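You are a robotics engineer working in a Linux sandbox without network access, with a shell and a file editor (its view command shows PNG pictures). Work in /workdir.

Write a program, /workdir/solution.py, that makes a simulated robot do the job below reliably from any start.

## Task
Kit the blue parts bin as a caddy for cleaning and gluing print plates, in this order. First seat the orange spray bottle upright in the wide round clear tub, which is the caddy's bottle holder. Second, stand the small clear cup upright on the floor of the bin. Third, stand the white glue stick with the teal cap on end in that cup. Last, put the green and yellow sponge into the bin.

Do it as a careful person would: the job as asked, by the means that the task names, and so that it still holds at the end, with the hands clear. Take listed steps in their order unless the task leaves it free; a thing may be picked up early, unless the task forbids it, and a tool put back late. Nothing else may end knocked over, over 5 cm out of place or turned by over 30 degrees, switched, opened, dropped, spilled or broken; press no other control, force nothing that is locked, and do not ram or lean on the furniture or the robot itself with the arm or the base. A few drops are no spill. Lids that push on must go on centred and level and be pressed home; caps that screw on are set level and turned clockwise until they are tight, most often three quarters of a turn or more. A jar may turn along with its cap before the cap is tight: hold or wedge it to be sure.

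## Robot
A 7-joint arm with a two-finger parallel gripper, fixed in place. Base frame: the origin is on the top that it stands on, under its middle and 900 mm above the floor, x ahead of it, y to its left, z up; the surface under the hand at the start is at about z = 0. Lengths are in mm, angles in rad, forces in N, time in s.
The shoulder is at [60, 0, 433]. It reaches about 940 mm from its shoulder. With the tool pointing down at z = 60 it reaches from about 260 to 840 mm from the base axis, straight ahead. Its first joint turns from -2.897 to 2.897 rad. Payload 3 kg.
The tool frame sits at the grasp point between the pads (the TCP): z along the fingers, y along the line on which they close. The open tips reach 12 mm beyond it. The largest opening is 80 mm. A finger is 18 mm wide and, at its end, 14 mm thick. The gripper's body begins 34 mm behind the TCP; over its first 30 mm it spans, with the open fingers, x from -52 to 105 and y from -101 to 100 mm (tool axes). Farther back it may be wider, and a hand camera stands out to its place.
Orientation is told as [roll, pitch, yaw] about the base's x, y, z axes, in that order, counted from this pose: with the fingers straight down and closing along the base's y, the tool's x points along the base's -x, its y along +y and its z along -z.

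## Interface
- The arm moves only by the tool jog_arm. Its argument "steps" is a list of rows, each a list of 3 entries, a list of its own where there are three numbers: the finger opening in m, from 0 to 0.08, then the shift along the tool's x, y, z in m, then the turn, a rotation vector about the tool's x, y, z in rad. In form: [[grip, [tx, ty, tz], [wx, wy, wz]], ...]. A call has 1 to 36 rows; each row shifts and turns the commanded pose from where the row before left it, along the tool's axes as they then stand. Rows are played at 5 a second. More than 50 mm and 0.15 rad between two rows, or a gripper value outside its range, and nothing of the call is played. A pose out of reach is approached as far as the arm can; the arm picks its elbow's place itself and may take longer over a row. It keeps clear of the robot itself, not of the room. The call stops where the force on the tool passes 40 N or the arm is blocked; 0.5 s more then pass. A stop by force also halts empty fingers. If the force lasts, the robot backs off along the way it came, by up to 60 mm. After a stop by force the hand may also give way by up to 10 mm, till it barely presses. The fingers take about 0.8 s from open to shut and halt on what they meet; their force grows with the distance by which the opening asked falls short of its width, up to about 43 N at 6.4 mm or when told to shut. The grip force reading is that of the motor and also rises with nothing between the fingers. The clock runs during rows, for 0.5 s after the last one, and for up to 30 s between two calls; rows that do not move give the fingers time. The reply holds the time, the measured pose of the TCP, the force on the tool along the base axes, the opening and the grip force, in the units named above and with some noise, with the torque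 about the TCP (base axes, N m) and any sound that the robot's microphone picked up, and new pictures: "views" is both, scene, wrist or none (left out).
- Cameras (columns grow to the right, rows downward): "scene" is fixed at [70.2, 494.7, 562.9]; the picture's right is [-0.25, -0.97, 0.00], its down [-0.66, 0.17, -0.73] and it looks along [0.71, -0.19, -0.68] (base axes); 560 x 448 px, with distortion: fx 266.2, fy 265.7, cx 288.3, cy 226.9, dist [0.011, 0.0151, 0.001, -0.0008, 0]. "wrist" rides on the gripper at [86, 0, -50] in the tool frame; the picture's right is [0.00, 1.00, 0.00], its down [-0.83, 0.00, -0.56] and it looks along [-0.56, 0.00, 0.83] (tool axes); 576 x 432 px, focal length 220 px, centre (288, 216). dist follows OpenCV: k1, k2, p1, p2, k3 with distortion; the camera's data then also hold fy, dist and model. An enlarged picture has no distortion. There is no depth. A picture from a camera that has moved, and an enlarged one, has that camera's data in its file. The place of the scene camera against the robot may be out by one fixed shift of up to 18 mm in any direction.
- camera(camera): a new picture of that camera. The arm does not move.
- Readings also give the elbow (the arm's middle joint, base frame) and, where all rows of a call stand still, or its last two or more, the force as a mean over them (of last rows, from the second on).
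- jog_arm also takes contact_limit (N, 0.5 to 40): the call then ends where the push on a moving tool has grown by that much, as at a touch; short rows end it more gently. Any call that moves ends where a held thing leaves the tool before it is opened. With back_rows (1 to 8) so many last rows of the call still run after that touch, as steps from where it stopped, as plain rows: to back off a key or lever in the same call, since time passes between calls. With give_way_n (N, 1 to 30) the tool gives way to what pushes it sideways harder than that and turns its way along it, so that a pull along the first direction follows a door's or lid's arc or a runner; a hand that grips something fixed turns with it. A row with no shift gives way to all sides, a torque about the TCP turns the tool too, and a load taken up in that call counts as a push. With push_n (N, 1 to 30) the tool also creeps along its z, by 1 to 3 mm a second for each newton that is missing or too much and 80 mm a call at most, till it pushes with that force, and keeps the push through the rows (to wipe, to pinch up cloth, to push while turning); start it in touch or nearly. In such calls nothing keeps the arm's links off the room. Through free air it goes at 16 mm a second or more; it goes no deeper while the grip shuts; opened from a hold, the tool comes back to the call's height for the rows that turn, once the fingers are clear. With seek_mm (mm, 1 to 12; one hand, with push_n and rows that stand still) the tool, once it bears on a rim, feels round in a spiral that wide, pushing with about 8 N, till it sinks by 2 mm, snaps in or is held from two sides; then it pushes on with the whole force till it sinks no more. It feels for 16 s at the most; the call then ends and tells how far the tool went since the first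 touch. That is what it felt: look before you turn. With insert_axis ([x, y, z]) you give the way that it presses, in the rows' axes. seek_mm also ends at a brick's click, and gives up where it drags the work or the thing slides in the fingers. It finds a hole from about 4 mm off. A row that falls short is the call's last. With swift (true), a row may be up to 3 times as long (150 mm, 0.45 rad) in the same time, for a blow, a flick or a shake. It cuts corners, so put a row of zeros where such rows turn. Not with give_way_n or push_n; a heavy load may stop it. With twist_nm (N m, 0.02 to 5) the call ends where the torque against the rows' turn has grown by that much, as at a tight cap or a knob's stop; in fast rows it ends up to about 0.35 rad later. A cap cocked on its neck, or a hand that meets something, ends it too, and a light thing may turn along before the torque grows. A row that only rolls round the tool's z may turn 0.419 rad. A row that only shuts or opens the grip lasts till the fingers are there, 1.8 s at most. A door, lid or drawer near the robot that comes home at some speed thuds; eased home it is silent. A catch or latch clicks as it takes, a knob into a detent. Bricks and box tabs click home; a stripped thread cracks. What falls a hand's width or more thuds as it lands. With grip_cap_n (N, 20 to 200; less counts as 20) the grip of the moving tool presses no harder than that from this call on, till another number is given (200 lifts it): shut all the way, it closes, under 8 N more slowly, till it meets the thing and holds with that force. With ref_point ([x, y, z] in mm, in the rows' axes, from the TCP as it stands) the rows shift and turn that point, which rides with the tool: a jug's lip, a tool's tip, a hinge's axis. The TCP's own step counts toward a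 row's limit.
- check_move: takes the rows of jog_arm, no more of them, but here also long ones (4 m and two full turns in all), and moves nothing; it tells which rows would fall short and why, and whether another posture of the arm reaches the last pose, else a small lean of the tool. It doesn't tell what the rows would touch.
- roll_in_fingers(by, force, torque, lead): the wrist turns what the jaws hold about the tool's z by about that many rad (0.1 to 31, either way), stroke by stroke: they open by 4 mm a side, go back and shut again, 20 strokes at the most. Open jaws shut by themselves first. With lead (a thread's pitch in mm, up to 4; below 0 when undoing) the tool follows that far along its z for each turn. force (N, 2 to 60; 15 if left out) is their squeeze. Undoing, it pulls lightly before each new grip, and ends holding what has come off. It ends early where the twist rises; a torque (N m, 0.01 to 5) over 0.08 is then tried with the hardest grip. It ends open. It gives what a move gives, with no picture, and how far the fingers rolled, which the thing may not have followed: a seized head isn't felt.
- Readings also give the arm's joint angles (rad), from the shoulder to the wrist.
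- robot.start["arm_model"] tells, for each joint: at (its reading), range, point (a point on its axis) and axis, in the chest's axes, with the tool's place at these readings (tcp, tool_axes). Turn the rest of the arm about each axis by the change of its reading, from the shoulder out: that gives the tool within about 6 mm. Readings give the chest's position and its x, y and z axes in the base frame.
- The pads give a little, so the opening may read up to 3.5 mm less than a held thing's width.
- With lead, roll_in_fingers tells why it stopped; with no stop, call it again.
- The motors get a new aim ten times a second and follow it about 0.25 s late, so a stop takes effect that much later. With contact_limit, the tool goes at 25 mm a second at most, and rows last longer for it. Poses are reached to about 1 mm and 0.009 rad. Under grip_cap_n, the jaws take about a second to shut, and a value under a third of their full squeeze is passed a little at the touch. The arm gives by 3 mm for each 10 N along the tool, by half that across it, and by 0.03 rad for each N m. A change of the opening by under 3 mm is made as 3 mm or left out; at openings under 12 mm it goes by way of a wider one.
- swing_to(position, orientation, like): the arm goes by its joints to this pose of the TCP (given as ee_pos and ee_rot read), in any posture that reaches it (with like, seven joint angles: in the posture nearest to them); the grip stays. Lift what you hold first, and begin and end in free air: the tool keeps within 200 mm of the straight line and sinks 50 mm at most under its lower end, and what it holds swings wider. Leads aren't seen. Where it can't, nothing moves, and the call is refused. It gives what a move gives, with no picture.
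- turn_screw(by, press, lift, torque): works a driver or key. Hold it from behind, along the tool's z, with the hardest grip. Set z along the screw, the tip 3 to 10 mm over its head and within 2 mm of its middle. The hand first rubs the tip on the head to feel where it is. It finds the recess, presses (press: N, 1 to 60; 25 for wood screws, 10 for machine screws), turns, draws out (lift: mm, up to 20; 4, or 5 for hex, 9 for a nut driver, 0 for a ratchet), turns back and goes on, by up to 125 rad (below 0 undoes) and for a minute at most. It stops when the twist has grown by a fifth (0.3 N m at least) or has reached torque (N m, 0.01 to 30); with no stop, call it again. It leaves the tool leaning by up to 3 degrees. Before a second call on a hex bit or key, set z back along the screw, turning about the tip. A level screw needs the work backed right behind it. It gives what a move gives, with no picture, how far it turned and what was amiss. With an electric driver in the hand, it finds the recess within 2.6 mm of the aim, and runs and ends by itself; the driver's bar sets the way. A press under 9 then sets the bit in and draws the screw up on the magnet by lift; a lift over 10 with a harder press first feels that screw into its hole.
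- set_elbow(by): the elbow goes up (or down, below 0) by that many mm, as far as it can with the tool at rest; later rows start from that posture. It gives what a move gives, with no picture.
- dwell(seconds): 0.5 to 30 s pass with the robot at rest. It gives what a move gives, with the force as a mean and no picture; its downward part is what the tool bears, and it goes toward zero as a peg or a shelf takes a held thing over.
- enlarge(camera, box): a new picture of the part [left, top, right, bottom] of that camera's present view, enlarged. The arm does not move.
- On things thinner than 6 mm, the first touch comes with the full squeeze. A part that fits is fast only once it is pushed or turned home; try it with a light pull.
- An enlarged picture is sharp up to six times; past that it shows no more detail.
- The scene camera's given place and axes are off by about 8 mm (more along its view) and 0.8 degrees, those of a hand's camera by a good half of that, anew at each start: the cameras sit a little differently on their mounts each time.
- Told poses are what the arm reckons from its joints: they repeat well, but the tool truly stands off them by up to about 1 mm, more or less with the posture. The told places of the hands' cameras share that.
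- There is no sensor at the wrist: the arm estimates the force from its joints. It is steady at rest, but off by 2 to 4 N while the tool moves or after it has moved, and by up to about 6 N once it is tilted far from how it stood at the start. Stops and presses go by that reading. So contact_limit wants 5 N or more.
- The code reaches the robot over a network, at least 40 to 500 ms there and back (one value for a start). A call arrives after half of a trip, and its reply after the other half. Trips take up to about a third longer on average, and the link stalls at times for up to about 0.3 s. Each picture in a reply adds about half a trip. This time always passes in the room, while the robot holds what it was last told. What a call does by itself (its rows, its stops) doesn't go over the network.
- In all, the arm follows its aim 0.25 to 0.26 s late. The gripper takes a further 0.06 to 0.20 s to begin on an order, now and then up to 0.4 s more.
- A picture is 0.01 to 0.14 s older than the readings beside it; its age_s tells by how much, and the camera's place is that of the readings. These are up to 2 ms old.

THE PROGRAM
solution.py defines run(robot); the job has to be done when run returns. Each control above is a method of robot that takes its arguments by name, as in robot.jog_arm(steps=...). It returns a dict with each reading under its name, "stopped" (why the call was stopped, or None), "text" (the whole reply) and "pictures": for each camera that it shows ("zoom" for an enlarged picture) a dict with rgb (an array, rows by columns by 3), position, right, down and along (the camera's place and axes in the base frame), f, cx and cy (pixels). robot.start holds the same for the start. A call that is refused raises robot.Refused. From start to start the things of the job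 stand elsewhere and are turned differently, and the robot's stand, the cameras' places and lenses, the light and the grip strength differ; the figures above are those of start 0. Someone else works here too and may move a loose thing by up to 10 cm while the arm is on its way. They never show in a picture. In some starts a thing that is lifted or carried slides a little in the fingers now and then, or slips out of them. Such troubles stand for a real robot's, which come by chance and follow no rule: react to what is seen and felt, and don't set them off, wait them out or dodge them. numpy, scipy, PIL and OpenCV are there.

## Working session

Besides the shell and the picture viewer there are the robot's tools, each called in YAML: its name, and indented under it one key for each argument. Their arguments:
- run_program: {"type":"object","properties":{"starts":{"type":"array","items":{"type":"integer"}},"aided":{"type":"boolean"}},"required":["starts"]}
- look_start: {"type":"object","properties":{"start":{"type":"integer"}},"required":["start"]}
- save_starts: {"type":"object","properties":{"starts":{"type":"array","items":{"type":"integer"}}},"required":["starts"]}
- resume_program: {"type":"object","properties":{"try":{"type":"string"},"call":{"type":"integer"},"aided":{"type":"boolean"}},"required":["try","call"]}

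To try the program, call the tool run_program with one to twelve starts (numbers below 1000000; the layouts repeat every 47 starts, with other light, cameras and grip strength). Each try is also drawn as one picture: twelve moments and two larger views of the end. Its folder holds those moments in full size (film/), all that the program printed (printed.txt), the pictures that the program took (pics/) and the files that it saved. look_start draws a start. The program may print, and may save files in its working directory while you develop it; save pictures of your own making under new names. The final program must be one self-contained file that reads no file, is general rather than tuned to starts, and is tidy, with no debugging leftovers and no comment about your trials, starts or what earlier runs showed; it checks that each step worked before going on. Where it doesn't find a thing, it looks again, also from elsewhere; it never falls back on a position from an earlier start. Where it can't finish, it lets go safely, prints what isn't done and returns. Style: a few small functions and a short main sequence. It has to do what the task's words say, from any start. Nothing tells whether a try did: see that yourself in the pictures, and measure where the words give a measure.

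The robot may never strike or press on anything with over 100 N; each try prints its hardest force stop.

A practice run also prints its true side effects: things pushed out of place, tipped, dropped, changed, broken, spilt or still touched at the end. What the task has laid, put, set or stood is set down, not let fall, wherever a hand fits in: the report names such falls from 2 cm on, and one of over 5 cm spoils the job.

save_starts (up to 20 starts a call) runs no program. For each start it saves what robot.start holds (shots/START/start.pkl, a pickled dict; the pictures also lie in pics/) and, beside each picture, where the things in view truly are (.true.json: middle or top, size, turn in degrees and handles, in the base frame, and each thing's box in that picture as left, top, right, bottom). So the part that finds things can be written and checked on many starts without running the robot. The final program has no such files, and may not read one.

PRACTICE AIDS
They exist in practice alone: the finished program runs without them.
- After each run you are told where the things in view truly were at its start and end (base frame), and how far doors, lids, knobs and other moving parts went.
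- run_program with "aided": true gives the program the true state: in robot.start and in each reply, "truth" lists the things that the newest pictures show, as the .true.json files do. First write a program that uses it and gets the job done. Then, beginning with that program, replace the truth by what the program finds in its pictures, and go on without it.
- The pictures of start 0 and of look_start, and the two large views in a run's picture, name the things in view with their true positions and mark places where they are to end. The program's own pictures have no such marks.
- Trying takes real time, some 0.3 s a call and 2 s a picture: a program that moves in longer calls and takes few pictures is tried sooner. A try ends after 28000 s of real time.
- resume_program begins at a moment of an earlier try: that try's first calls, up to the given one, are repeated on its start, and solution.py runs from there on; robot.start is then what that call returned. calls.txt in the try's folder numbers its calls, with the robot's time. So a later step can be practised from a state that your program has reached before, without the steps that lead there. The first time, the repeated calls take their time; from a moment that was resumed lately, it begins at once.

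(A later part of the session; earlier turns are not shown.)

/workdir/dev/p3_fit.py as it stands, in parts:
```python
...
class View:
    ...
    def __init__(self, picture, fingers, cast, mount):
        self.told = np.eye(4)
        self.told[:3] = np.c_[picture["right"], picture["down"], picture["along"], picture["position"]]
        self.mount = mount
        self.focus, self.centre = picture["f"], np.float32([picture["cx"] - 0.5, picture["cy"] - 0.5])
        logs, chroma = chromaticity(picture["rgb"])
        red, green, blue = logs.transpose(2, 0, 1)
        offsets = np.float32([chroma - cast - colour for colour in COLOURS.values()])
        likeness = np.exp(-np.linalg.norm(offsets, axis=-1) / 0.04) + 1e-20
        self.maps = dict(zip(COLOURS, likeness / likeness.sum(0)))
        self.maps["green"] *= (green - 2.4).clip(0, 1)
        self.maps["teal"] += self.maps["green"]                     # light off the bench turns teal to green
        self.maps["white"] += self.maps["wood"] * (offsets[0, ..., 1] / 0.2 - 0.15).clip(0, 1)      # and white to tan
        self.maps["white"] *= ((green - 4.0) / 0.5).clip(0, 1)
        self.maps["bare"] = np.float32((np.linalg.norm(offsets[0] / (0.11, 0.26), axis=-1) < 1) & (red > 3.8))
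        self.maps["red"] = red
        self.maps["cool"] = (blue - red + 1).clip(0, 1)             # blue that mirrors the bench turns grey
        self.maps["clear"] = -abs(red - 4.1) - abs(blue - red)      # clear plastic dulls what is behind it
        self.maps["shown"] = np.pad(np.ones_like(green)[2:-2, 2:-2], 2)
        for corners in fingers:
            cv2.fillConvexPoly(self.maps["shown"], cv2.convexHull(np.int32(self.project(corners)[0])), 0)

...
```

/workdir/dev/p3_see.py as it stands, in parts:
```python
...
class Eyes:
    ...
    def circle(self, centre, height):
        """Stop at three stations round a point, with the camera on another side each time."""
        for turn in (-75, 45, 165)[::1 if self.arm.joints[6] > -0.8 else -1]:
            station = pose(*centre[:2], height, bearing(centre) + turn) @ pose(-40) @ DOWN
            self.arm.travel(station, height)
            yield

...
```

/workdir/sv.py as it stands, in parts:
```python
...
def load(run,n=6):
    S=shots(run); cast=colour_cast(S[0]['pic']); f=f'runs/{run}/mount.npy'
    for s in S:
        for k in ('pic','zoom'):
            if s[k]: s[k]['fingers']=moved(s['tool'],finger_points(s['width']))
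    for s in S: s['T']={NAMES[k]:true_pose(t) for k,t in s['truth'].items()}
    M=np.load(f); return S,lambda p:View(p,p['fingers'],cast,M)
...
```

```bash
cd /workdir && ls runs/048_start1049/film && cat > /tmp/c1049.py <<'EOF'
import json,glob,numpy as np,cv2
d='runs/048_start1049/pics/'
tiles=[]
for f in sorted(glob.glob(d+'*.json')):
    j=json.load(open(f)); 
    n=f.split('/')[-1][:-5]
    if int(n[:3])>160: continue
    pos=np.array(j['position']); r=np.array(j['right']); dn=np.array(j['down']); al=np.array(j['along'])
    def pr(p):
        v=np.array(p)-pos; z=v@al
        return (j['cx']+j['f']*(v@r)/z, j['cy']+j['f']*(v@dn)/z, z)
    im=cv2.imread(f[:-5]+'.png'); h,w=im.shape[:2]
    a=pr((588,-672,43)); b=pr((654,-736,43))
    ok=lambda q: q[2]>0 and 0<q[0]<w and 0<q[1]<h
    print(n, pos.round(), ok(a), ok(b))
    if ok(a) and ok(b):
        cv2.circle(im,(int(a[0]),int(a[1])),3,(0,255,0),-1); cv2.circle(im,(int(b[0]),int(b[1])),3,(0,0,255),-1)
        cx,cy=int((a[0]+b[0])/2),int((a[1]+b[1])/2); s=int(max(40,j['f']*130/a[2]))
        pad=cv2.copyMakeBorder(im,s,s,s,s,cv2.BORDER_CONSTANT)
        t=cv2.resize(pad[cy:cy+2*s,cx:cx+2*s],(240,240)); cv2.putText(t,n,(4,16),0,0.5,(255,255,255),1)
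        tiles.append(t)
while len(tiles)%5: tiles.append(np.zeros((240,240,3),np.uint8))
cv2.imwrite('/tmp/m1049.png',np.vstack([np.hstack(tiles[i:i+5]) for i in range(0,len(tiles),5)]))
sh=np.array([60,0,433.]); c=np.array([654,-736.]); o=(c-sh[:2])/np.linalg.norm(c-sh[:2])
print('near rim from shoulder', np.linalg.norm(np.r_[c-36*o,85]-sh))
EOF
python /tmp/c1049.py
```

```text
00_0s.png
01_25s.png
02_62s.png
03_90s.png
04_151s.png
05_182s.png
06_235s.png
07_284s.png
08_346s.png
09_407s.png
10_517s.png
11_576s.png
000_scene [ 225. -641.  715.] True True
000_wrist [  50. -378.  392.] True True
005_wrist [ 194. -486.  440.] False False
009_wrist [  71. -304.  440.] True True
014_wrist [ 290. -289.  440.] False False
019_wrist [ 402. -610.  380.] False False
024_wrist [ 184. -626.  380.] True True
029_wrist [ 306. -808.  379.] True True
034_wrist [ 494. -465.  401.] False False
039_wrist [ 304. -360.  400.] True True
046_wrist [ 492. -247.  400.] True True
051_wrist [ 693. -445.  400.] True True
058_wrist [ 521. -570.  400.] True True
063_wrist [ 660. -625.  398.] True False
068_zoom [ 320. -838.  350.] True False
073_zoom [ 206. -687.  349.] True False
080_zoom [ 425. -671.  349.] False False
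084_zoom [ 251. -568.  262.] False False
086_zoom [ 253. -569.  212.] False False
100_zoom [ 398. -635.  349.] False False
105_zoom [ 180. -647.  349.] True False
109_zoom [ 301. -830.  351.] False False
114_zoom [ 380. -475.  345.] False False
116_zoom [ 381. -474.  295.] False False
121_wrist [ 383. -474.  250.] True False
124_wrist [ 383. -474.  292.] True True
135_zoom [ 304. -830.  351.] True False
140_zoom [ 183. -648.  349.] True False
144_zoom [ 400. -635.  351.] False False
151_zoom [ 564. -700.  257.] True False
153_zoom [ 562. -698.  207.] True False
158_zoom [ 575. -703.  350.] True False
near rim from shoulder 974.0814209683631
```

```bash
cd /workdir && sed -n 420,790p solution.py
```

```text
        self.reading = self.robot.jog_arm(steps=rows, **limits)
        return not self.reading["stopped"]

    def raise_elbow(self, tolerance):
        """Turning the hand swings the elbow aside, where it has less room and reach."""
        if abs(self.joints[2]) > tolerance:
            self.reading = self.robot.set_elbow(by=150)

    def follow(self, tools, step=25, **limits):
        """Go through the poses, `step` mm a row at most; False if something stopped the arm or it fell short."""
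        path = np.vstack([line(start, end, step) for start, end in zip([self.tool, *tools], tools)])
        for _ in range(16):
            leg = np.vstack([self.tool[None], line(self.tool, path[0], step), path[1:32]])
            if len(leg) > 37:
                break
            if self.jog(np.linalg.inv(leg[:-1]) @ leg[1:], **limits):
                if len(path) <= 32:
                    return apart(self.tool, path[-1]) < 8
                path = path[32:]
                self.raise_elbow(0.3)
            elif self.holding and "left the tool" in self.reading["stopped"]:       # a soft thing only gave way
                path = path[(abs(path[:32] - self.tool) @ (100, 100, 100, 1)).sum(1).argmin():]
            else:
                break
        return False

    def move(self, target, step=20, **limits):
        return self.follow([target], step, **limits)

    def travel(self, target, level=HOVER):
        """Take the empty hand up to `level`, across and down to a pose in free air."""
        start, end = (raised(tool, max(level - tool[2, 3], 0)) for tool in (self.tool, target))
        across = within_reach(np.vstack([line(self.tool, start, 30), crossing(start, end, self.joints[6])]))
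        arrived = self.follow(across, 35)
        self.raise_elbow(0.12)
        return arrived and self.follow(within_reach(line(self.tool, target, 30)), 35)

    def carry(self, target, load, gap, relief):
        """Take the `load`, points in the tool's frame, to above the target, no higher than the way asks."""
        way = np.vstack([self.tool[None], crossing(self.tool, target, self.joints[6])])
        need = np.maximum(sink(relief, way, load) + gap, sink(relief, way, HAND_CLOUD) + 15)
        way[:, 2, 3] = maximum_filter1d(way[:, 2, 3] + need, 3)
        arrived = self.follow(within_reach(way))
        self.raise_elbow(0.2)
        return arrived

    def fingers(self, opening, grip=None):
        self.opening, self.grip = float(opening), grip
        self.jog([np.eye(4)], grip_cap_n=grip.force if grip else 200)
        self.jog([np.eye(4)] * 2)

    @property
    def holding(self):
        return (self.grip is not None and self.reading["finger_force"] > 1.5
                and self.grip.widths[0] < self.reading["width"] < self.grip.widths[1])


# ---------------------------------------------------------------- seeing

# log(red / green), log(blue / green); the last two only keep other things out of the rest
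COLOURS = {"wood": (0.36, -0.69), "orange": (0.76, -1.25), "blue": (-0.38, 0.54), "white": (0.07, -0.14),
           "teal": (-0.58, -0.14), "green": (-0.33, -0.54), "yellow": (0.14, -0.9),
           "scarlet": (1.4, 0.0), "bright green": (-1.15, -0.8)}
CLOSE, WIDE = (8, 3, 1.2), (30, 14, 8, 3, 1.2)      # how far a fit reaches for edges, round by round
COMPASS = np.float32(ring(0, 1, count=32)[:, :2].T)


def chromaticity(rgb):
    logs = np.log(cv2.GaussianBlur(np.float32(rgb), (0, 0), 0.6) + 4)
    return logs, logs[..., [0, 2]] - logs[..., 1:2]


def colour_cast(picture):
    """How far the bench's wood lies off its usual colour under this light and camera."""
    offsets = chromaticity(picture["rgb"])[1].reshape(-1, 2) - COLOURS["wood"]
    return np.median(np.vstack([offsets[(abs(offsets) < (0.15, 0.3)).all(1)], (0, 0)]), axis=0)


class View:
    """A picture of the hand's camera, as one map for each colour; `fingers` are corners of what blocks it."""

    def __init__(self, picture, fingers, cast, mount):
        self.told = np.eye(4)
        self.told[:3] = np.c_[picture["right"], picture["down"], picture["along"], picture["position"]]
        self.mount = mount
        self.focus, self.centre = picture["f"], np.float32([picture["cx"] - 0.5, picture["cy"] - 0.5])
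        logs, chroma = chromaticity(picture["rgb"])
        red, green, blue = logs.transpose(2, 0, 1)
        offsets = np.float32([chroma - cast - colour for colour in COLOURS.values()])
        likeness = np.exp(-np.linalg.norm(offsets, axis=-1) / 0.04) + 1e-20
        self.maps = dict(zip(COLOURS, likeness / likeness.sum(0)))
        self.maps["green"] *= (green - 2.4).clip(0, 1)
        self.maps["teal"] += self.maps["green"]                     # light off the bench turns teal to green
        self.maps["white"] += self.maps["wood"] * (offsets[0, ..., 1] / 0.2 - 0.15).clip(0, 1)      # and white to tan
        self.maps["white"] *= ((green - 4.0) / 0.5).clip(0, 1)
        self.maps["bare"] = np.float32((np.linalg.norm(offsets[0] / (0.11, 0.26), axis=-1) < 1) & (red > 3.8))
        self.maps["red"] = red
        self.maps["cool"] = (blue - red + 1).clip(0, 1)             # blue that mirrors the bench turns grey
        self.maps["clear"] = -abs(red - 4.1) - abs(blue - red)      # clear plastic dulls what is behind it
        self.maps["shown"] = np.pad(np.ones_like(green)[2:-2, 2:-2], 2)
        for corners in fingers:
            cv2.fillConvexPoly(self.maps["shown"], cv2.convexHull(np.int32(self.project(corners)[0])), 0)

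    def project(self, points):
        """Pixels and depths of points; those behind the camera land outside the picture."""
        local = np.float32(moved(np.linalg.inv(self.told @ self.mount), points))
        depth = local[..., 2:].clip(min=5)
        return np.float32(local[..., :2] / depth * self.focus + self.centre + 1e4 * (depth == 5)), depth

    def read(self, name, pixels):
        return map_coordinates(self.maps[name], [pixels[..., 1], pixels[..., 0]], order=1, mode="nearest")

    def border(self, colour, inside, outside):
        """From -1 to 1: how well a patch of that colour ends, or a rim runs, between each pair of pixels."""
        if colour == "rim":
            across = np.multiply.outer(np.linspace(-0.5, 0.5, 5), outside - inside)
            over, along = (abs(np.diff(self.read("red", (inside + outside) / 2 + way), axis=0)).sum(0)
                           for way in (across, across[..., ::-1] * (1, -1)))
            return 1.3 * (over - along) / (over + along + 0.06)
        within, beyond = (self.read("cool" if colour == "blue" else colour, side) for side in (inside, outside))
        if colour == "clear":
            return np.tanh((within - beyond) / 0.1) * np.exp(-((within - beyond) / 1.3) ** 2)
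        if colour == "white":
            contrast = sum(abs(self.read(name, inside) - self.read(name, outside)) for name in ("red", "cool"))
            return within * np.tanh(contrast / 0.3)
        return within - beyond


def silhouettes(pixels, count):
    """Points, outward normals and spacing along the convex outline of each set of pixels."""
    corners = np.take_along_axis(pixels, (pixels @ COMPASS).argmax(1)[..., None], 1)
    sides = np.roll(corners, -1, 1) - corners
    lengths = np.linalg.norm(sides, axis=2)
    ends = lengths.cumsum(1)
    at = (np.arange(count) + 0.5) / count * ends[:, -1:]
    side = np.arange(len(pixels))[:, None], (at[..., None] > ends[:, None]).sum(2)
    along = unit(sides[side])
    points = corners[side] + along * (at - ends[side] + lengths[side])[..., None]
    return points, along[..., ::-1] * (1, -1), ends[:, -1:] / count


def fit_score(views, thing, poses, reach, count=60):
    """For each pose, the share of the thing's visible outlines along which its colours end, give or take `reach`."""
    found, expected = np.zeros(len(poses)), np.zeros(len(poses))
    for view in views:
        shapes = [(colour, *view.project(corners @ poses[:, :3, :3].transpose(0, 2, 1) + poses[:, None, :3, 3]))
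                  for colour, corners in thing.parts if colour]
        solids = [shape for shape in shapes if shape[0] not in ("clear", "rim")]
        for colour, pixels, depth in shapes:
            scale = view.focus / depth.mean(1)
            points, normals, spacing = silhouettes(pixels, count)
            offsets = np.array([0.35, 1])[:, None, None, None] * normals * (reach * scale[..., None] + 0.5)
            step = view.border(colour, points - offsets, points + offsets)
            weight = spacing / scale * view.read("shown", points)
            for other_colour, other, other_depth in (shape for shape in solids if shape[1] is not pixels):
                depth_inside = ((other @ COMPASS).max(1, keepdims=True) - points @ COMPASS).min(2) / scale
                hides = (other_colour == colour) | (other_depth.mean(1) < depth.mean(1))
                weight *= 1 - hides * (depth_inside / 2 + 0.5).clip(0, 1)
            found += (step.mean(0) * weight).sum(1)
            expected += weight.sum(1) + 0.05 * count * (spacing / scale)[:, 0] * (depth.min(1)[:, 0] > 5)
    return found / (expected + 1)


def refine(views, thing, place, reaches=CLOSE, tilting=False):
    """Climb to the best fit by sliding and turning the thing, or also tilting it; gives place and score."""
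    lever = np.ptp(moved(place, thing.corners)[:, :2], axis=0).max() / 2 * np.pi / 180
    for reach in reaches:
        for stride in (reach / 2, reach / 5):
            strides = stride * block((0, -1, 1), (0, -1, 1), (0, -1, 1))
            shifts = np.array([pose(x, y, yaw=turn / lever) for x, y, turn in strides]
                              + [pose(z=z, pitch=a / lever, roll=b / lever) for z, a, b in strides if tilting])
            for _ in range(8):
                middle = pose(*thing.middle(place))
                trials = middle @ shifts @ np.linalg.inv(middle) @ place
                scores = fit_score(views, thing, trials, reach)
                if scores.max() < scores[0] + 1e-4:
                    break
                place = trials[scores.argmax()]
    coloured = Thing(thing.name, [part for part in thing.parts if part[0] != "white"])
    score, in_colour = (fit_score(views, shape, place[None], 2.5)[0] for shape in (thing, coloured))
    return place, min(score, 6 * in_colour)     # white alone proves nothing


def cue(view, thing, points):
    """How much each point stands out from what is round it as the thing does: in colour or, if clear, by dullness."""
    pixels = view.project(points)[0]
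    around = np.array([view.project(points + offset)[0] for offset in ring(0, 0.9 * thing.breadth, count=8)])
    if thing.clear:
        value = np.median([view.border("clear", pixels, other) for other in around], axis=0)
    else:
        value = sum(view.read(colour, pixels) - np.median(view.read(colour, around), axis=0)
                    for colour in {part[0] for part in thing.parts} - {None, "white"})
    return (value - 0.2) * view.read("shown", pixels)


def likely_spots(views, thing, grid, height, reach):
    """Points round those of the grid above which the views hint most at the thing."""
    cues = np.mean([cue(view, thing, grid + (0, 0, height)) for view in views], axis=0)
    cues = cv2.GaussianBlur(cues, (0, 0), reach / 3, borderType=cv2.BORDER_CONSTANT)
    peaks = (cues == cv2.dilate(cues, np.ones((5, 5)))) & (cues >= cues.max() - 0.7 * abs(cues.max()))
    spots = grid[peaks][np.argsort(-cues[peaks])[:10]]
    return (spots[:, None] + 1.3 * reach * block((0, -1, 1), (0, -1, 1), (0,))).reshape(-1, 3)


def search(views, thing, rests, frame, spans):
    """Fits with their scores, best first, among the ways of resting within `spans` along the frame's x and y."""
    xs, ys = (np.arange(-span, span + 1, 5) for span in spans)
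    grid = moved(frame, block(xs, ys, (0,))).reshape(len(xs), len(ys), 3)
    corners = thing.parts[0][1]
    reach = max(np.ptp(corners[:, 1]) / 9, 9)
    fits = []
    for rest in rests:
        heart = moved(rest, corners).mean(0)
        spins = SPINS[:1] if thing.twins is SPINS and rest[2, 2] > 0.9 else SPINS
        everywhere = thing.clear and len(spins) == 1
        spots = grid[::2, ::2].reshape(-1, 3) if everywhere else likely_spots(views, thing, grid, heart[2], reach)
        poses = np.tile(spins @ pose(*-heart[:2]) @ rest, (len(spots), 1, 1))
        poses[:, :3, 3] += spots.repeat(len(spins), axis=0)
        scores = fit_score(views, thing, poses, reach, 20)
        for _ in range(4):
            best = poses[scores.argmax()]
            fits.append(refine(views, thing, best, (1.6 * reach, reach / 1.5, 3)))
            scores[alike(poses, best, 30, 30)] = -1
    fits.sort(key=lambda fit: -fit[1])
    return fits


def calibrate(views, middle):
    """The camera's true seat on the hand: that with which all views agree on the bench's grain."""
    line_up = np.arange(-450, 450, 3)
    bench = block(middle[0] + line_up, middle[1] + line_up, (0,)).reshape(len(line_up), -1, 3)

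    def plan_views(name, seat):
        for view in views:
            view.mount = pose(*seat[:3], *seat[3:] / 6)
        return np.array([cv2.remap(view.maps[name], view.project(bench)[0], None, cv2.INTER_LINEAR) for view in views])

    def mismatch(seat):
        def smooth(image, mask, width):
            return cv2.GaussianBlur(image * mask, (0, 0), width) / (cv2.GaussianBlur(mask, (0, 0), width) + 1e-6)
        grain = masks * [smooth(image, mask, blur) - smooth(image, mask, 2 * blur)
                         for image, mask in zip(plan_views("red", seat), masks)]
        return (grain - grain.sum(0) / masks.sum(0).clip(min=1))[masks > 0]

    seat = np.zeros(6)
    for blur in (2.5, 1.2, 0.7):
        masks = np.float32([cv2.erode(bare, np.ones((7, 7))) > 0.99 for bare in plan_views("bare", seat)])
        masks *= masks.sum(0) > 1
        for _ in range(5):
            error = mismatch(seat)
            slopes = np.array([mismatch(seat + nudge) - mismatch(seat - nudge) for nudge in np.eye(6) / 2])
            weighted = slopes / (1 + (error / (3 * np.median(abs(error)))) ** 2)
            seat -= 1.4 * np.linalg.solve(weighted @ slopes.T + 1e-4 * np.eye(6), weighted @ error)
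    return pose(*seat[:3], *seat[3:] / 6)


def carve(views, places):
    """Where the bench is bare, and how high whatever else stands on it can be, given what was seen past it."""
    grid = block(*(corner + CELL * np.arange(count) for corner, count in zip(CORNER, CELLS)), (0,))
    levels = np.arange(0, 80, 10)
    free = np.zeros((len(levels), *CELLS), bool)
    for view in views:
        speckle = cv2.cornerMinEigenVal(view.maps["red"].copy(), 7)     # tells cork from the grain of wood
        bare = view.maps["bare"] * view.maps["shown"] * (speckle < 0.019 ** 2)
        for cells, level in zip(free, levels):
            pixels, depth = view.project(grid.reshape(*CELLS, 3) + (0, 0, level))
            cells |= (cv2.remap(bare, pixels, None, cv2.INTER_LINEAR) > 0.99) & (depth[..., 0] < 620)
    loose = [(thing, place) for thing, place in places.items() if thing is not TUB]
    known = cv2.dilate(stamp(np.zeros(CELLS, np.float32), loose, 1), disc(12)) > 0
    heights = cv2.morphologyEx(np.float32(10 * (~free).cumprod(0).sum(0) * ~known), cv2.MORPH_OPEN, disc(6))
    bench = cv2.morphologyEx(np.uint8(free[0]), cv2.MORPH_CLOSE, disc(130))
    return bench & (heights == 0), heights * bench


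class Eyes:
    """What the hand's camera has shown: the places of the things, the bare bench and the clutter on it."""

    SURE, PLAIN = 0.3, 0.45     # scores from which a fit is believed, and no better one is looked for

    def __init__(self, arm):
        self.arm = arm
        self.first = arm.robot.start["pictures"]["wrist"]
        self.cast = colour_cast(self.first)
        self.mount = pose()
        self.camera = np.linalg.inv(arm.tool) @ self.view(self.first).told
        self.places = {}
        self.snags = []         # where the fingers have met something unseen
        self.tried = []         # the tool's poses in earlier grasps, so that a second attempt differs
        self.bare = self.clutter = None

    def view(self, picture):
        fingers = moved(self.arm.tool, finger_points(self.arm.reading["width"]))
        return View(picture, fingers, self.cast, self.mount)

    def look(self):
        return self.view(self.arm.robot.camera(camera="wrist")["pictures"]["wrist"])

    def zoom(self, points):
        """An enlarged view that takes in the points, as far as the camera sees them."""
        local = moved(np.linalg.inv(self.arm.tool @ self.camera), points)
        centre = np.array([self.first["cx"], self.first["cy"]])
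        pixels = local[:, :2] / local[:, 2:].clip(min=20) * self.first["f"] + centre
        low = (pixels.min(0) - 15).clip(0, 2 * centre - 100)
        box = np.r_[low, (pixels.max(0) + 15).clip(low + 100, 2 * centre)].astype(int).tolist()
        return self.view(self.arm.robot.enlarge(camera="wrist", box=box)["pictures"]["zoom"])

    def circle(self, centre, height):
        """Stop at three stations round a point, with the camera on another side each time."""
        for turn in (-75, 45, 165)[::1 if self.arm.joints[6] > -0.8 else -1]:
            station = pose(*centre[:2], height, bearing(centre) + turn) @ pose(-40) @ DOWN
            self.arm.travel(station, height)
            yield

    def sweep(self, heading, radius, height):
        centre = moved(pose(*SHOULDER, heading), (radius, 0, 0))
        return [self.look() for _ in self.circle(centre, height)]

    def find_bin(self, views):
        """Its y is taken to lead away from the robot. False if the views do not show it."""
        fits = search(views, BIN, BIN.rests, pose(450), (750, 750))
        fits += [refine(views, BIN, self.places[BIN], WIDE)] if self.places else []
        place = max(fits, key=lambda fit: fit[1])[0]
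        self.places[BIN] = place @ pose(yaw=180 * (within(place, pose(*SHOULDER))[1] > 0))
        return fit_score(views, BIN, place[None], 25)[0] > 0.2

    def scan(self, height):
        """Views along the free strip of bench that runs from the robot past the bin's side."""
        heading = bearing(SHOULDER + self.places[BIN][:3, 1])
        end = 130 - within(self.places[BIN], pose(*SHOULDER))[1]
        return [view for reach in (0.62 * end, end) for view in self.sweep(heading, reach, height)]

    def search_bench(self, views, thing, rests):
        return search(views, thing, rests, self.places[BIN] @ pose(200 * near_side(self.places), -220), (270, 520))

    def survey(self):
        """Find the bin, then look over the bench before and beside it, away from the wall behind."""
        scene = self.arm.robot.start["pictures"]["scene"]
        if not (self.find_bin([self.view(self.first), View(scene, [], colour_cast(scene), pose())])
                or self.find_bin(self.sweep(bearing(self.arm.tool[:3, 3]), 310, 400))):
            raise Stuck("the bin is not to be seen")
        views = self.sweep(bearing(self.places[BIN][:3, 3]), 380, 390)
        self.find_bin(views)
        views += self.sweep(bearing(self.places[BIN][:3, 3]), radius(self.places[BIN]) - 60, 330) + self.scan(350)
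        self.mount = calibrate(views, 0.8 * self.places[BIN][:2, 3])
        for view in views:
            view.mount = self.mount
        self.find_bin(views)
        for thing in (BOTTLE, CUP, GLUE, SPONGE):
            self.places[thing], score = self.search_bench(views, thing, thing.rests[:1 + (thing is SPONGE)])[0]
            if self.trust(thing, self.places[thing], score) < 1:
                self.find(thing)
        self.places[TUB] = search(views, TUB, [pose(z=FLOOR)], self.places[BIN], (20, 60))[0][0]
        self.find(TUB)
        self.bare, self.clutter = carve(views, self.places)

    def trust(self, thing, place, score):
        """1 or more if the fit convinces; out on the bench, where much can pass for a clear thing, that takes more."""
        return score / (self.PLAIN if thing.clear and not over_bin(self.places, thing.middle(place)) else self.SURE)

    def confirm(self, thing):
        """From where the hand is: whether the thing is still at its place, which is made more exact."""
        expected = self.places[thing]
        views = [self.zoom(moved(expected, thing.corners))]
        place, _ = refine(views, thing, expected, (5, 2.5, 1.2))
        score = fit_score(views, thing, place[None], 2.5)[0]        # from so near, white parts may hide the rest
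        if score < self.SURE or apart(place, expected) > 8:
            return False
        self.places[thing] = place
        return True

    def study(self, thing, expected):
```

```bash
cd /workdir && sed -n 790,1144p solution.py
```

```text
    def study(self, thing, expected):
        """Look from three sides at where the thing is expected, or at the bin if in there; gives place and score."""
        inside = over_bin(self.places, thing.middle(expected))
        centre = self.places[BIN][:3, 3] if inside else thing.middle(expected) * (1, 1, 0)
        region = moved(self.places[BIN], BIN.corners) if inside else centre + block((-90, 90), (-90, 90), (0, 100))
        region = np.vstack([region, moved(expected, thing.corners)])
        views = [self.zoom(region) for _ in self.circle(centre, HOVER + 20)]
        for other, place in self.places.items():
            if other is not thing and inside and over_bin(self.places, other.middle(place)):
                place, score = refine(views, other, place, WIDE if other is BIN else CLOSE)
                if score > self.SURE:
                    self.places[other] = place
        place, score = refine(views, thing, expected)
        if score < self.PLAIN:
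            rests = [raised(rest, FLOOR * inside) for rest in thing.rests]
            fits = search(views, thing, rests, pose(*centre), (130, 130))
            for start, tilting in [(fits[0][0], False)] + [(fit[0], True) for fit in fits[:3] if thing.grips]:
                fit = refine(views, thing, start, WIDE[1:] if tilting else CLOSE[1:], tilting)
                if fit[1] > score + 0.04 + 0.06 * tilting:
                    place, score = fit
        return place, score

    def sightings(self, thing):
        """Fits where the thing should be, and then over the whole bench, each time from elsewhere."""
        yield self.study(thing, self.places[thing])
        for height in (380, 320):
            views = self.sweep(bearing(self.places[BIN][:3, 3]), 380, height) + self.scan(height)
            for place, _ in self.search_bench(views, thing, thing.rests)[:2]:
                yield self.study(thing, place)

    def find(self, thing):
        """Look until a fit convinces; failing that, go by the best one if it comes near."""
        best = 0.75
        for place, score in self.sightings(thing):
            if self.trust(thing, place, score) > best:
                best, self.places[thing] = self.trust(thing, place, score), place
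            if best >= 1:
                break
        if best == 0.75:
            raise Stuck(f"the {thing.name} is not to be found")

    def sag(self, thing, place):
        """How far below `place` the held thing seems to hang, and how clearly it shows."""
        depths = np.arange(-10, 42, 1.5)
        trials = np.array([pose(x, y, -depth) @ place for depth in depths for x, y, _ in ring(0, 2, count=4)])
        scores = fit_score([self.look()], thing, trials, 4).reshape(len(depths), -1).max(1)
        return depths[scores.argmax()], scores.max()

    def note_snag(self):
        tip = self.arm.opening / 2 + 7
        self.snags += list(moved(self.arm.tool, block((0,), (-tip, tip), (12,))))

    def free_spots(self, thing):
        """Up to three bare places with room round them, on the robot's side of the bin, easy to reach."""
        others = [(other, place) for other, place in self.places.items() if other is not thing]
        room = CELL * cv2.distanceTransform(stamp(self.bare, others, 0), cv2.DIST_L2, 5)
        spots = CORNER + CELL * np.argwhere(room > 48)
        sides = (spots - self.places[BIN][:2, 3]) @ self.places[BIN][:2, 0] * near_side(self.places)
        merits = (3 * room[room > 48].clip(max=90) - abs(np.hypot(*(spots - SHOULDER[:2]).T) - 560)
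                  - 0.3 * np.hypot(*(spots - self.places[thing][:2, 3]).T) - 1e4 * (sides < 100))
        chosen = []
        for spot in spots[np.argsort(-merits)[:(merits > -1e3).sum()]]:
            if len(chosen) < 3 and all(np.hypot(*(spot - other)) > 70 for other in chosen):
                chosen.append(spot)
        return chosen


# ---------------------------------------------------------------- where things are to go

EASY_RADIUS = 808   # from the shoulder's axis; farther out the hand cannot stand upright in the bin


def radius(place):
    return np.hypot(*(place[:2, 3] - SHOULDER[:2]))


def bearing(point):
    return np.degrees(np.arctan2(point[1] - SHOULDER[1], point[0] - SHOULDER[0]))


def within(frame, place):
    return (np.linalg.inv(frame) @ place)[:3, 3]


def over_bin(places, point):
    return (abs(within(places[BIN], pose(*point))[:2]) < (74, 116)).all()


def bin_is_far(places):
    return radius(places[BIN] @ pose(y=45)) > EASY_RADIUS


def near_side(places):
    """The sign of the bin's x on the side that faces the robot."""
    return np.sign(within(places[BIN], pose(*SHOULDER))[0])


def tub_in_front(places):
    return within(places[BIN], places[TUB])[1] < 0


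def tub_shove(places):
    """How the tub has to slide so that the free end of the bin is within reach."""
    y = within(places[BIN], places[TUB])[1]
    return places[BIN][:3, 1] * (30 - y if bin_is_far(places) and y < 20 else 0)


def bottle_goals(places):
    """Across the bin if the hand is to work behind the bottle; else with the nozzle to the back."""
    seat = pose(*tub_shove(places)) @ places[BIN] @ pose(*within(places[BIN], places[TUB])) @ pose(z=FLOOR)
    if bin_is_far(places):
        return np.array([seat @ pose(yaw=yaw) for yaw in (60, 75, 90, 105)])
    return np.array([seat @ pose(yaw=yaw * near_side(places)) @ pose(y=-5, yaw=flip)
                     for yaw in (15, 30) for flip in (0, 180)])


def cup_goals(places):
    """The corner of the bin's free end on the robot's side, which leaves room for the sponge."""
    return places[BIN] @ pose(31 * near_side(places), 69 if tub_in_front(places) else -73, FLOOR) @ SPINS


def glue_goals(places):
    return pose(*places[CUP][:2, 3], 2 * FLOOR) @ SPINS


def sponge_goals(places):
    """On end beside the cup, wherever it stays clear of the walls and of what is in the bin."""
    points = np.unique(skirts(places, but=SPONGE)[:, :2].round(1), axis=0)

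    def gap(spot):
        hull = cv2.convexHull(np.float32(moved(spot, SPONGE.corners)[:, :2]))
        near = points[np.hypot(*(points - spot[:2, 3]).T) < 60]
        return min((-cv2.pointPolygonTest(hull, tuple(point), True) for point in near), default=60)

    spots = np.array([places[BIN] @ pose(-x * near_side(places), y, FLOOR) @ spin @ SPONGE.rests[0]
                      for x in range(20, 45, 4) for spin in SPINS
                      for y in (range(27, 80, 8) if tub_in_front(places) else range(-82, -30, 8))])
    gaps = np.array([gap(spot) for spot in spots])
    return spots[gaps >= min(5, gaps.max() - 2)]


def stands_in(thing, holder, leeway, lean):
    """A test of whether the thing stands on the holder's floor, near enough to its axis and to upright."""
    def test(places):
        x, y, z = within(places[holder], places[thing])
        return np.hypot(x, y) < leeway and z < 15 and places[thing][2, 2] > np.cos(np.radians(lean))
    return test


def in_bin(thing, places):
    return over_bin(places, thing.middle(places[thing]))


@dataclass
class Step:
    """One part of the job; `slack` is how far short of the floor the thing may be let go."""
    words: str
    thing: Thing
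    goals: object
    slack: int
    done: object


STEPS = [
    Step("seat the spray bottle in the tub", BOTTLE, bottle_goals, 0, stands_in(BOTTLE, TUB, 25, 10)),
    Step("stand the cup in the bin", CUP, cup_goals, 18,
         lambda places: in_bin(CUP, places) and stands_in(CUP, BIN, 110, 10)(places)),
    Step("stand the glue stick in the cup", GLUE, glue_goals, 10, stands_in(GLUE, CUP, 24, 28)),
    Step("put the sponge into the bin", SPONGE, sponge_goals, 17, lambda places: in_bin(SPONGE, places))]


# ---------------------------------------------------------------- choosing grasps

@dataclass
class Plan:
    """One pick and place: the grip, its grasp before and after closing, the twin that it takes, and its goal."""
    grip: Grip
    grasp: np.ndarray
    held: np.ndarray
    twin: np.ndarray
    goal: np.ndarray = None
    final: bool = True


def make_plan(step, eyes):
    """Straight to a goal if one grasp serves both ends well, else to a free spot on the bench; or None."""
    thing, room = step.thing, Room(eyes, step.thing)
    starts, goals = eyes.places[thing] @ thing.twins, step.goals(eyes.places)
    options = [(grip, *pair) for grip in thing.grips for pair in zip(grip.grasps, grip.settled or grip.grasps)]
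    tipping = 4 if eyes.places[thing][2, 2] > 0.9 else np.inf
    here = np.array([room.risk(starts @ grasp, grip.opening) + (tipping if grip.settled else 0)
                     for grip, grasp, _ in options])
    there = np.array([room.risk(raised(goals @ held, step.slack), grip.parting) for grip, _, held in options])
    take, leave = here.min(1, keepdims=True), there.min(1, keepdims=True)
    risks, final = take + there, True
    spots = eyes.free_spots(thing) if risks.min() > take.min() + leave.min() + 2 else []
    if spots:
        present = max(thing.rests, key=lambda rest: rest[2, :3] @ eyes.places[thing][2, :3])
        ways = [thing.rests[0]] + [present] * (present is not thing.rests[0])
        rests = np.array([pose(*spot) @ spin @ way for spot in spots for spin in SPINS for way in ways])
        between = np.array([room.risk(rests @ held, grip.opening) for grip, _, held in options])
        staged = take + between + (between + leave).min(0).clip(max=leave.min() + 12) + 1
        if staged.min() < risks.min():
            risks, goals, final = staged, rests, False
    if risks.min() == np.inf:
        return None
    best = risks.min(1).argmin()
    grip, grasp, held = options[best]
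    turn = abs(posture(starts @ grasp)[2][:, 2:] - posture(goals @ held)[2][:, 2])
    twin, goal = divmod((here[best][:, None] + risks[best] + 0.06 * turn).argmin(), len(goals))
    return Plan(grip, grasp, held, thing.twins[twin], goals[goal], final)


# ---------------------------------------------------------------- the job

def let_go(arm, opening):
    arm.fingers(opening)
    arm.move(stand_off(arm.tool), 8)


def lower_load(arm, most):
    """Lower whatever is held, straight down, till it touches."""
    if arm.holding:
        arm.move(raised(arm.tool, -most), 3, contact_limit=8)


def pick(arm, eyes, thing, plan):
    """Close on the thing, looking again on the way down; False if it has moved or was missed."""
    def grasp():
        return eyes.places[thing] @ plan.twin @ plan.grasp

    eyes.tried.append(grasp())
    arm.opening = plan.grip.opening
    if not (arm.travel(raised(stand_off(grasp()), 50)) and eyes.confirm(thing)
            and arm.move(stand_off(grasp())) and eyes.confirm(thing) and arm.move(stand_off(grasp()))):
        return False
    if arm.move(grasp(), 10, contact_limit=9):
        arm.fingers(plan.grip.closed, plan.grip)
        if arm.holding:
            return True
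    else:
        eyes.note_snag()
    let_go(arm, plan.grip.opening)
    return False


def lift(arm, eyes, thing, plan):
    """Lift the gripped thing off the bench; False if it slides far in the fingers or out of them."""
    place = arm.tool @ np.linalg.inv(plan.twin @ plan.held)
    before, _ = eyes.sag(thing, place)
    if not (arm.move(raised(arm.tool, thing.gap), 8) and arm.holding):
        return False
    after, score = eyes.sag(thing, raised(place, thing.gap))
    lever = np.hypot(*(moved(place, thing.parts[0][1]).mean(0) - arm.tool[:3, 3])[:2])
    return after - before < 10 + lever / 4 or score < Eyes.SURE     # held off its middle, it also hangs aslant


def set_down(arm, room, thing, plan, goal, slack=0):
    """Carry the thing to the goal and lower it till it touches, or as far as the hand has room."""
    tool = goal @ plan.held
    heights = np.arange(-3, slack + 1.0)
    gaps = clearance(np.array([raised(tool, height) for height in heights]), plan.grip.parting, room.points)
    short = heights[np.argmax(gaps >= min(1.5, gaps.max()))]
    load = moved(np.linalg.inv(plan.held), cloud(thing.corners))
    if not (arm.carry(tool, load, thing.gap, room.relief)
            and arm.move(raised(tool, thing.gap + short), 10, contact_limit=14)):
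        return False
    arm.move(raised(tool, short), 3, contact_limit=8)
    return arm.holding


def shove_tub(arm, eyes, shove):
    """Slide the tub along the bin's floor with the bottle that is held in it."""
    start = raised(arm.tool, 5)
    arm.follow([start, pose(*(shove + 9 * unit(shove))) @ start, pose(*shove) @ start], 5)
    arm.move(raised(arm.tool, -8), 4, contact_limit=8)
    eyes.places[TUB] = pose(*shove) @ eyes.places[TUB]


def deliver(arm, eyes, step, plan):
    """Take the gripped thing to the plan's goal, or else back to where it came from, and let go."""
    thing, room = step.thing, Room(eyes, step.thing)
    left = eyes.places[thing] @ plan.twin
    shove = tub_shove(eyes.places) * (thing is BOTTLE and plan.final)
    blocked = False
    if not lift(arm, eyes, thing, plan):
        lower_load(arm, thing.gap)
    elif set_down(arm, room, thing, plan, pose(*-shove) @ plan.goal, step.slack * plan.final):
        left = plan.goal
        if shove.any():
            shove_tub(arm, eyes, shove)
    else:
        blocked = arm.holding
        if blocked:
            eyes.note_snag()
        if not (blocked and set_down(arm, room, thing, plan, left)):
            left = thing.settled(arm.tool @ np.linalg.inv(plan.held))
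            lower_load(arm, arm.tool[2, 3])
    let_go(arm, plan.grip.parting)
    eyes.places[thing] = left @ np.linalg.inv(plan.twin)
    if blocked:
        eyes.find(TUB)      # looks the whole bin over again


def carry_out(arm, eyes, step):
    thing = step.thing
    for _ in range(9):
        if step.done(eyes.places):
            return
        plan = make_plan(step, eyes)
        if plan and pick(arm, eyes, thing, plan):
            deliver(arm, eyes, step, plan)
        eyes.find(thing)
    if not step.done(eyes.places):
        raise Stuck(f"the {thing.name} did not get to its place")


def draw_bin_nearer(arm, eyes):
    """Slide a far bin a little toward the robot by its side wall."""
    grip = BIN.grips[0]
    for _ in range(3):
        risks = Room(eyes, BIN).risk(eyes.places[BIN] @ np.array(grip.grasps), grip.opening)
        grasp = grip.grasps[risks.argmin()]
        if pick(arm, eyes, BIN, Plan(grip, grasp, grasp, pose())):
            break
        eyes.find(TUB)
    else:
        raise Stuck("the bin is out of reach and cannot be drawn nearer")
    slide = pose(*(eyes.places[BIN][:3, :3] @ [6 * near_side(eyes.places), -45, 0]))
    arm.move(slide @ arm.tool, 4)
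    let_go(arm, grip.parting)
    for thing in (BIN, TUB):
        eyes.places[thing] = slide @ eyes.places[thing]
    eyes.find(TUB)


def run(robot):
    arm = Arm(robot)
    eyes = Eyes(arm)
    finished = []
    try:
        eyes.survey()
        if bin_is_far(eyes.places):
            draw_bin_nearer(arm, eyes)
        for step in STEPS:
            carry_out(arm, eyes, step)
            finished.append(step)
    except (Stuck, robot.Refused) as why:
        if arm.grip:
            lower_load(arm, arm.tool[2, 3])
            let_go(arm, arm.grip.parting)
        print("Stopped:", why)
    for step in STEPS:
        if step not in finished or not step.done(eyes.places):
            print("Not done:", step.words)
```

View /tmp/m1049.png

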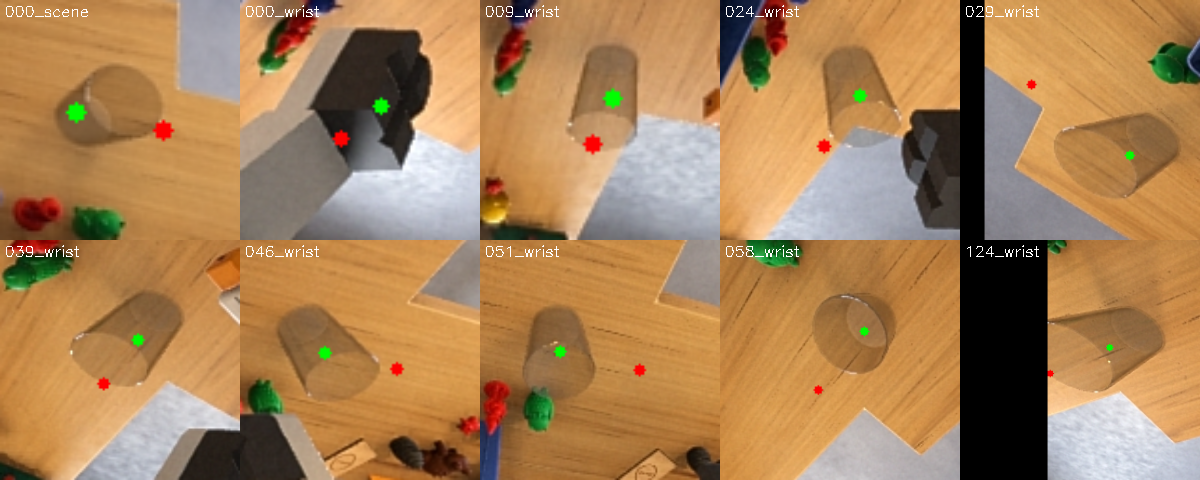

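```bash
cd /workdir && python - <<'EOF'
import cv2,numpy as np
d='runs/048_start1049/film/'
ims=[cv2.imread(d+n) for n in ('06_235s.png','07_284s.png','08_346s.png','11_576s.png')]
print(ims[0].shape)
h,w=ims[0].shape[:2]
t=[cv2.resize(i[int(h*.3):int(h*.85),int(w*.5):],None,fx=2,fy=2) for i in ims]
cv2.imwrite('/tmp/f1049.png',np.vstack([np.hstack(t[:2]),np.hstack(t[2:])]))
EOF
```

```text
(400, 640, 3)
```

View /tmp/f1049.png

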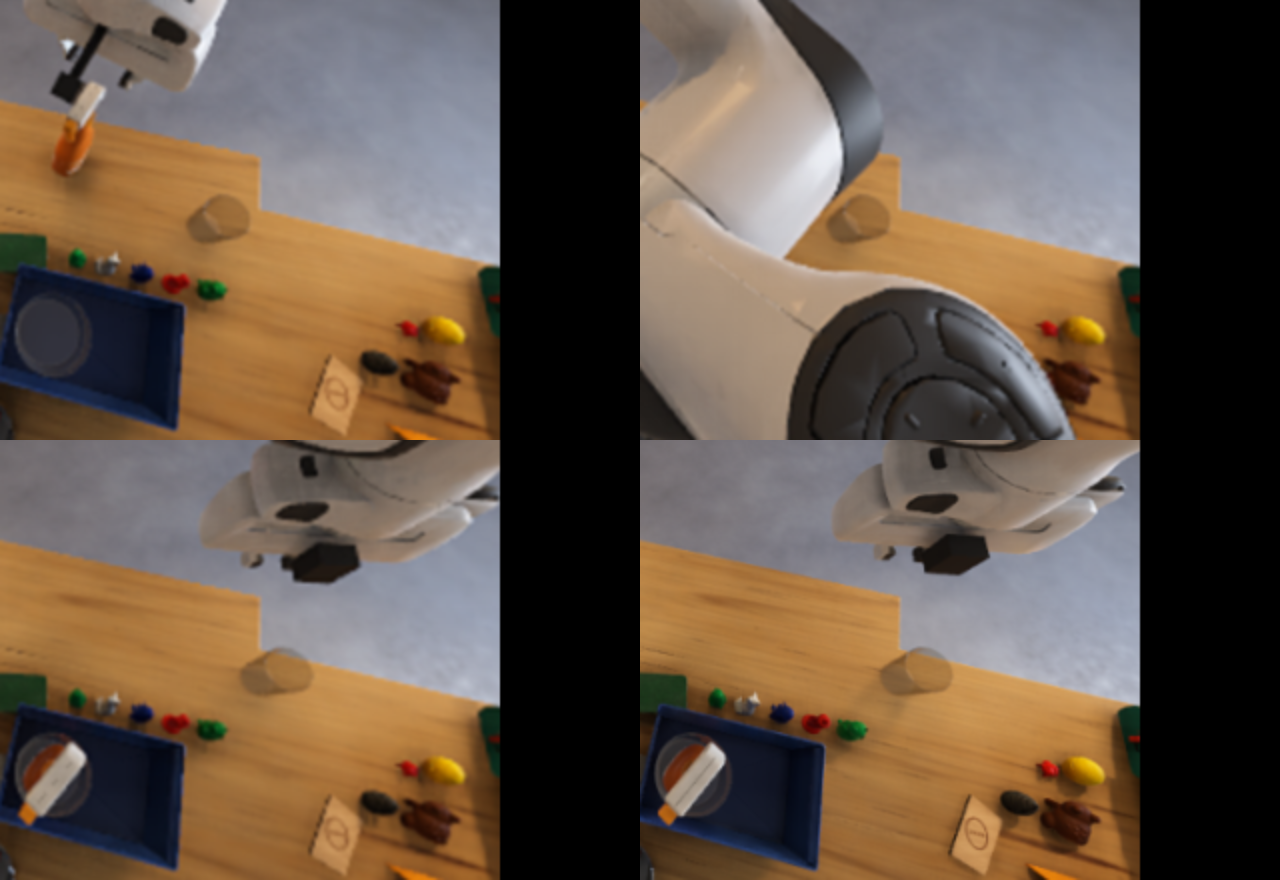

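```bash
cd /workdir && python - <<'EOF'
import json,cv2,numpy as np
d='runs/048_start1049/pics/'
t=[]
for n in ('151_zoom','153_zoom','158_zoom'):
    j=json.load(open(d+n+'.json')); im=cv2.imread(d+n+'.png')
    pos=np.array(j['position']); r=np.array(j['right']); dn=np.array(j['down']); al=np.array(j['along'])
    for c,col in (((588,-672),(0,255,0)),((654,-736),(0,0,255))):
        for z,rad in ((0,28),(85,36)):
            for a in np.linspace(0,6.28,24):
                v=np.array([c[0]+rad*np.cos(a),c[1]+rad*np.sin(a),z])-pos
                if v@al>5: cv2.circle(im,(int(j['cx']+j['f']*(v@r)/(v@al)),int(j['cy']+j['f']*(v@dn)/(v@al))),1,col,-1)
    s=420/max(im.shape[:2]); im=cv2.resize(im,None,fx=s,fy=s); o=np.zeros((420,420,3),np.uint8); o[:im.shape[0],:im.shape[1]]=im
    cv2.putText(o,n,(4,16),0,0.5,(255,255,255),1); t.append(o)
cv2.imwrite('/tmp/z1049.png',np.hstack(t))
EOF
sed -n 112,136p runs/048_start1049/calls.txt
```

```text
112 276.0 s jog_arm
113 276.3 s enlarge
114 283.7 s jog_arm
115 284.6 s jog_arm
116 285.6 s jog_arm
117 285.9 s enlarge
118 293.2 s jog_arm
119 294.3 s set_elbow
120 295.4 s jog_arm
121 295.7 s enlarge
122 306.4 s jog_arm
123 313.6 s jog_arm
124 316.8 s jog_arm
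125 317.9 s set_elbow
126 319.6 s jog_arm
127 319.9 s enlarge
128 321.4 s jog_arm
129 321.7 s enlarge
130 326.3 s jog_arm
131 327.7 s set_elbow
132 329.3 s jog_arm
133 329.5 s enlarge
134 336.9 s jog_arm
135 338.1 s jog_arm
136 338.4 s enlarge
```

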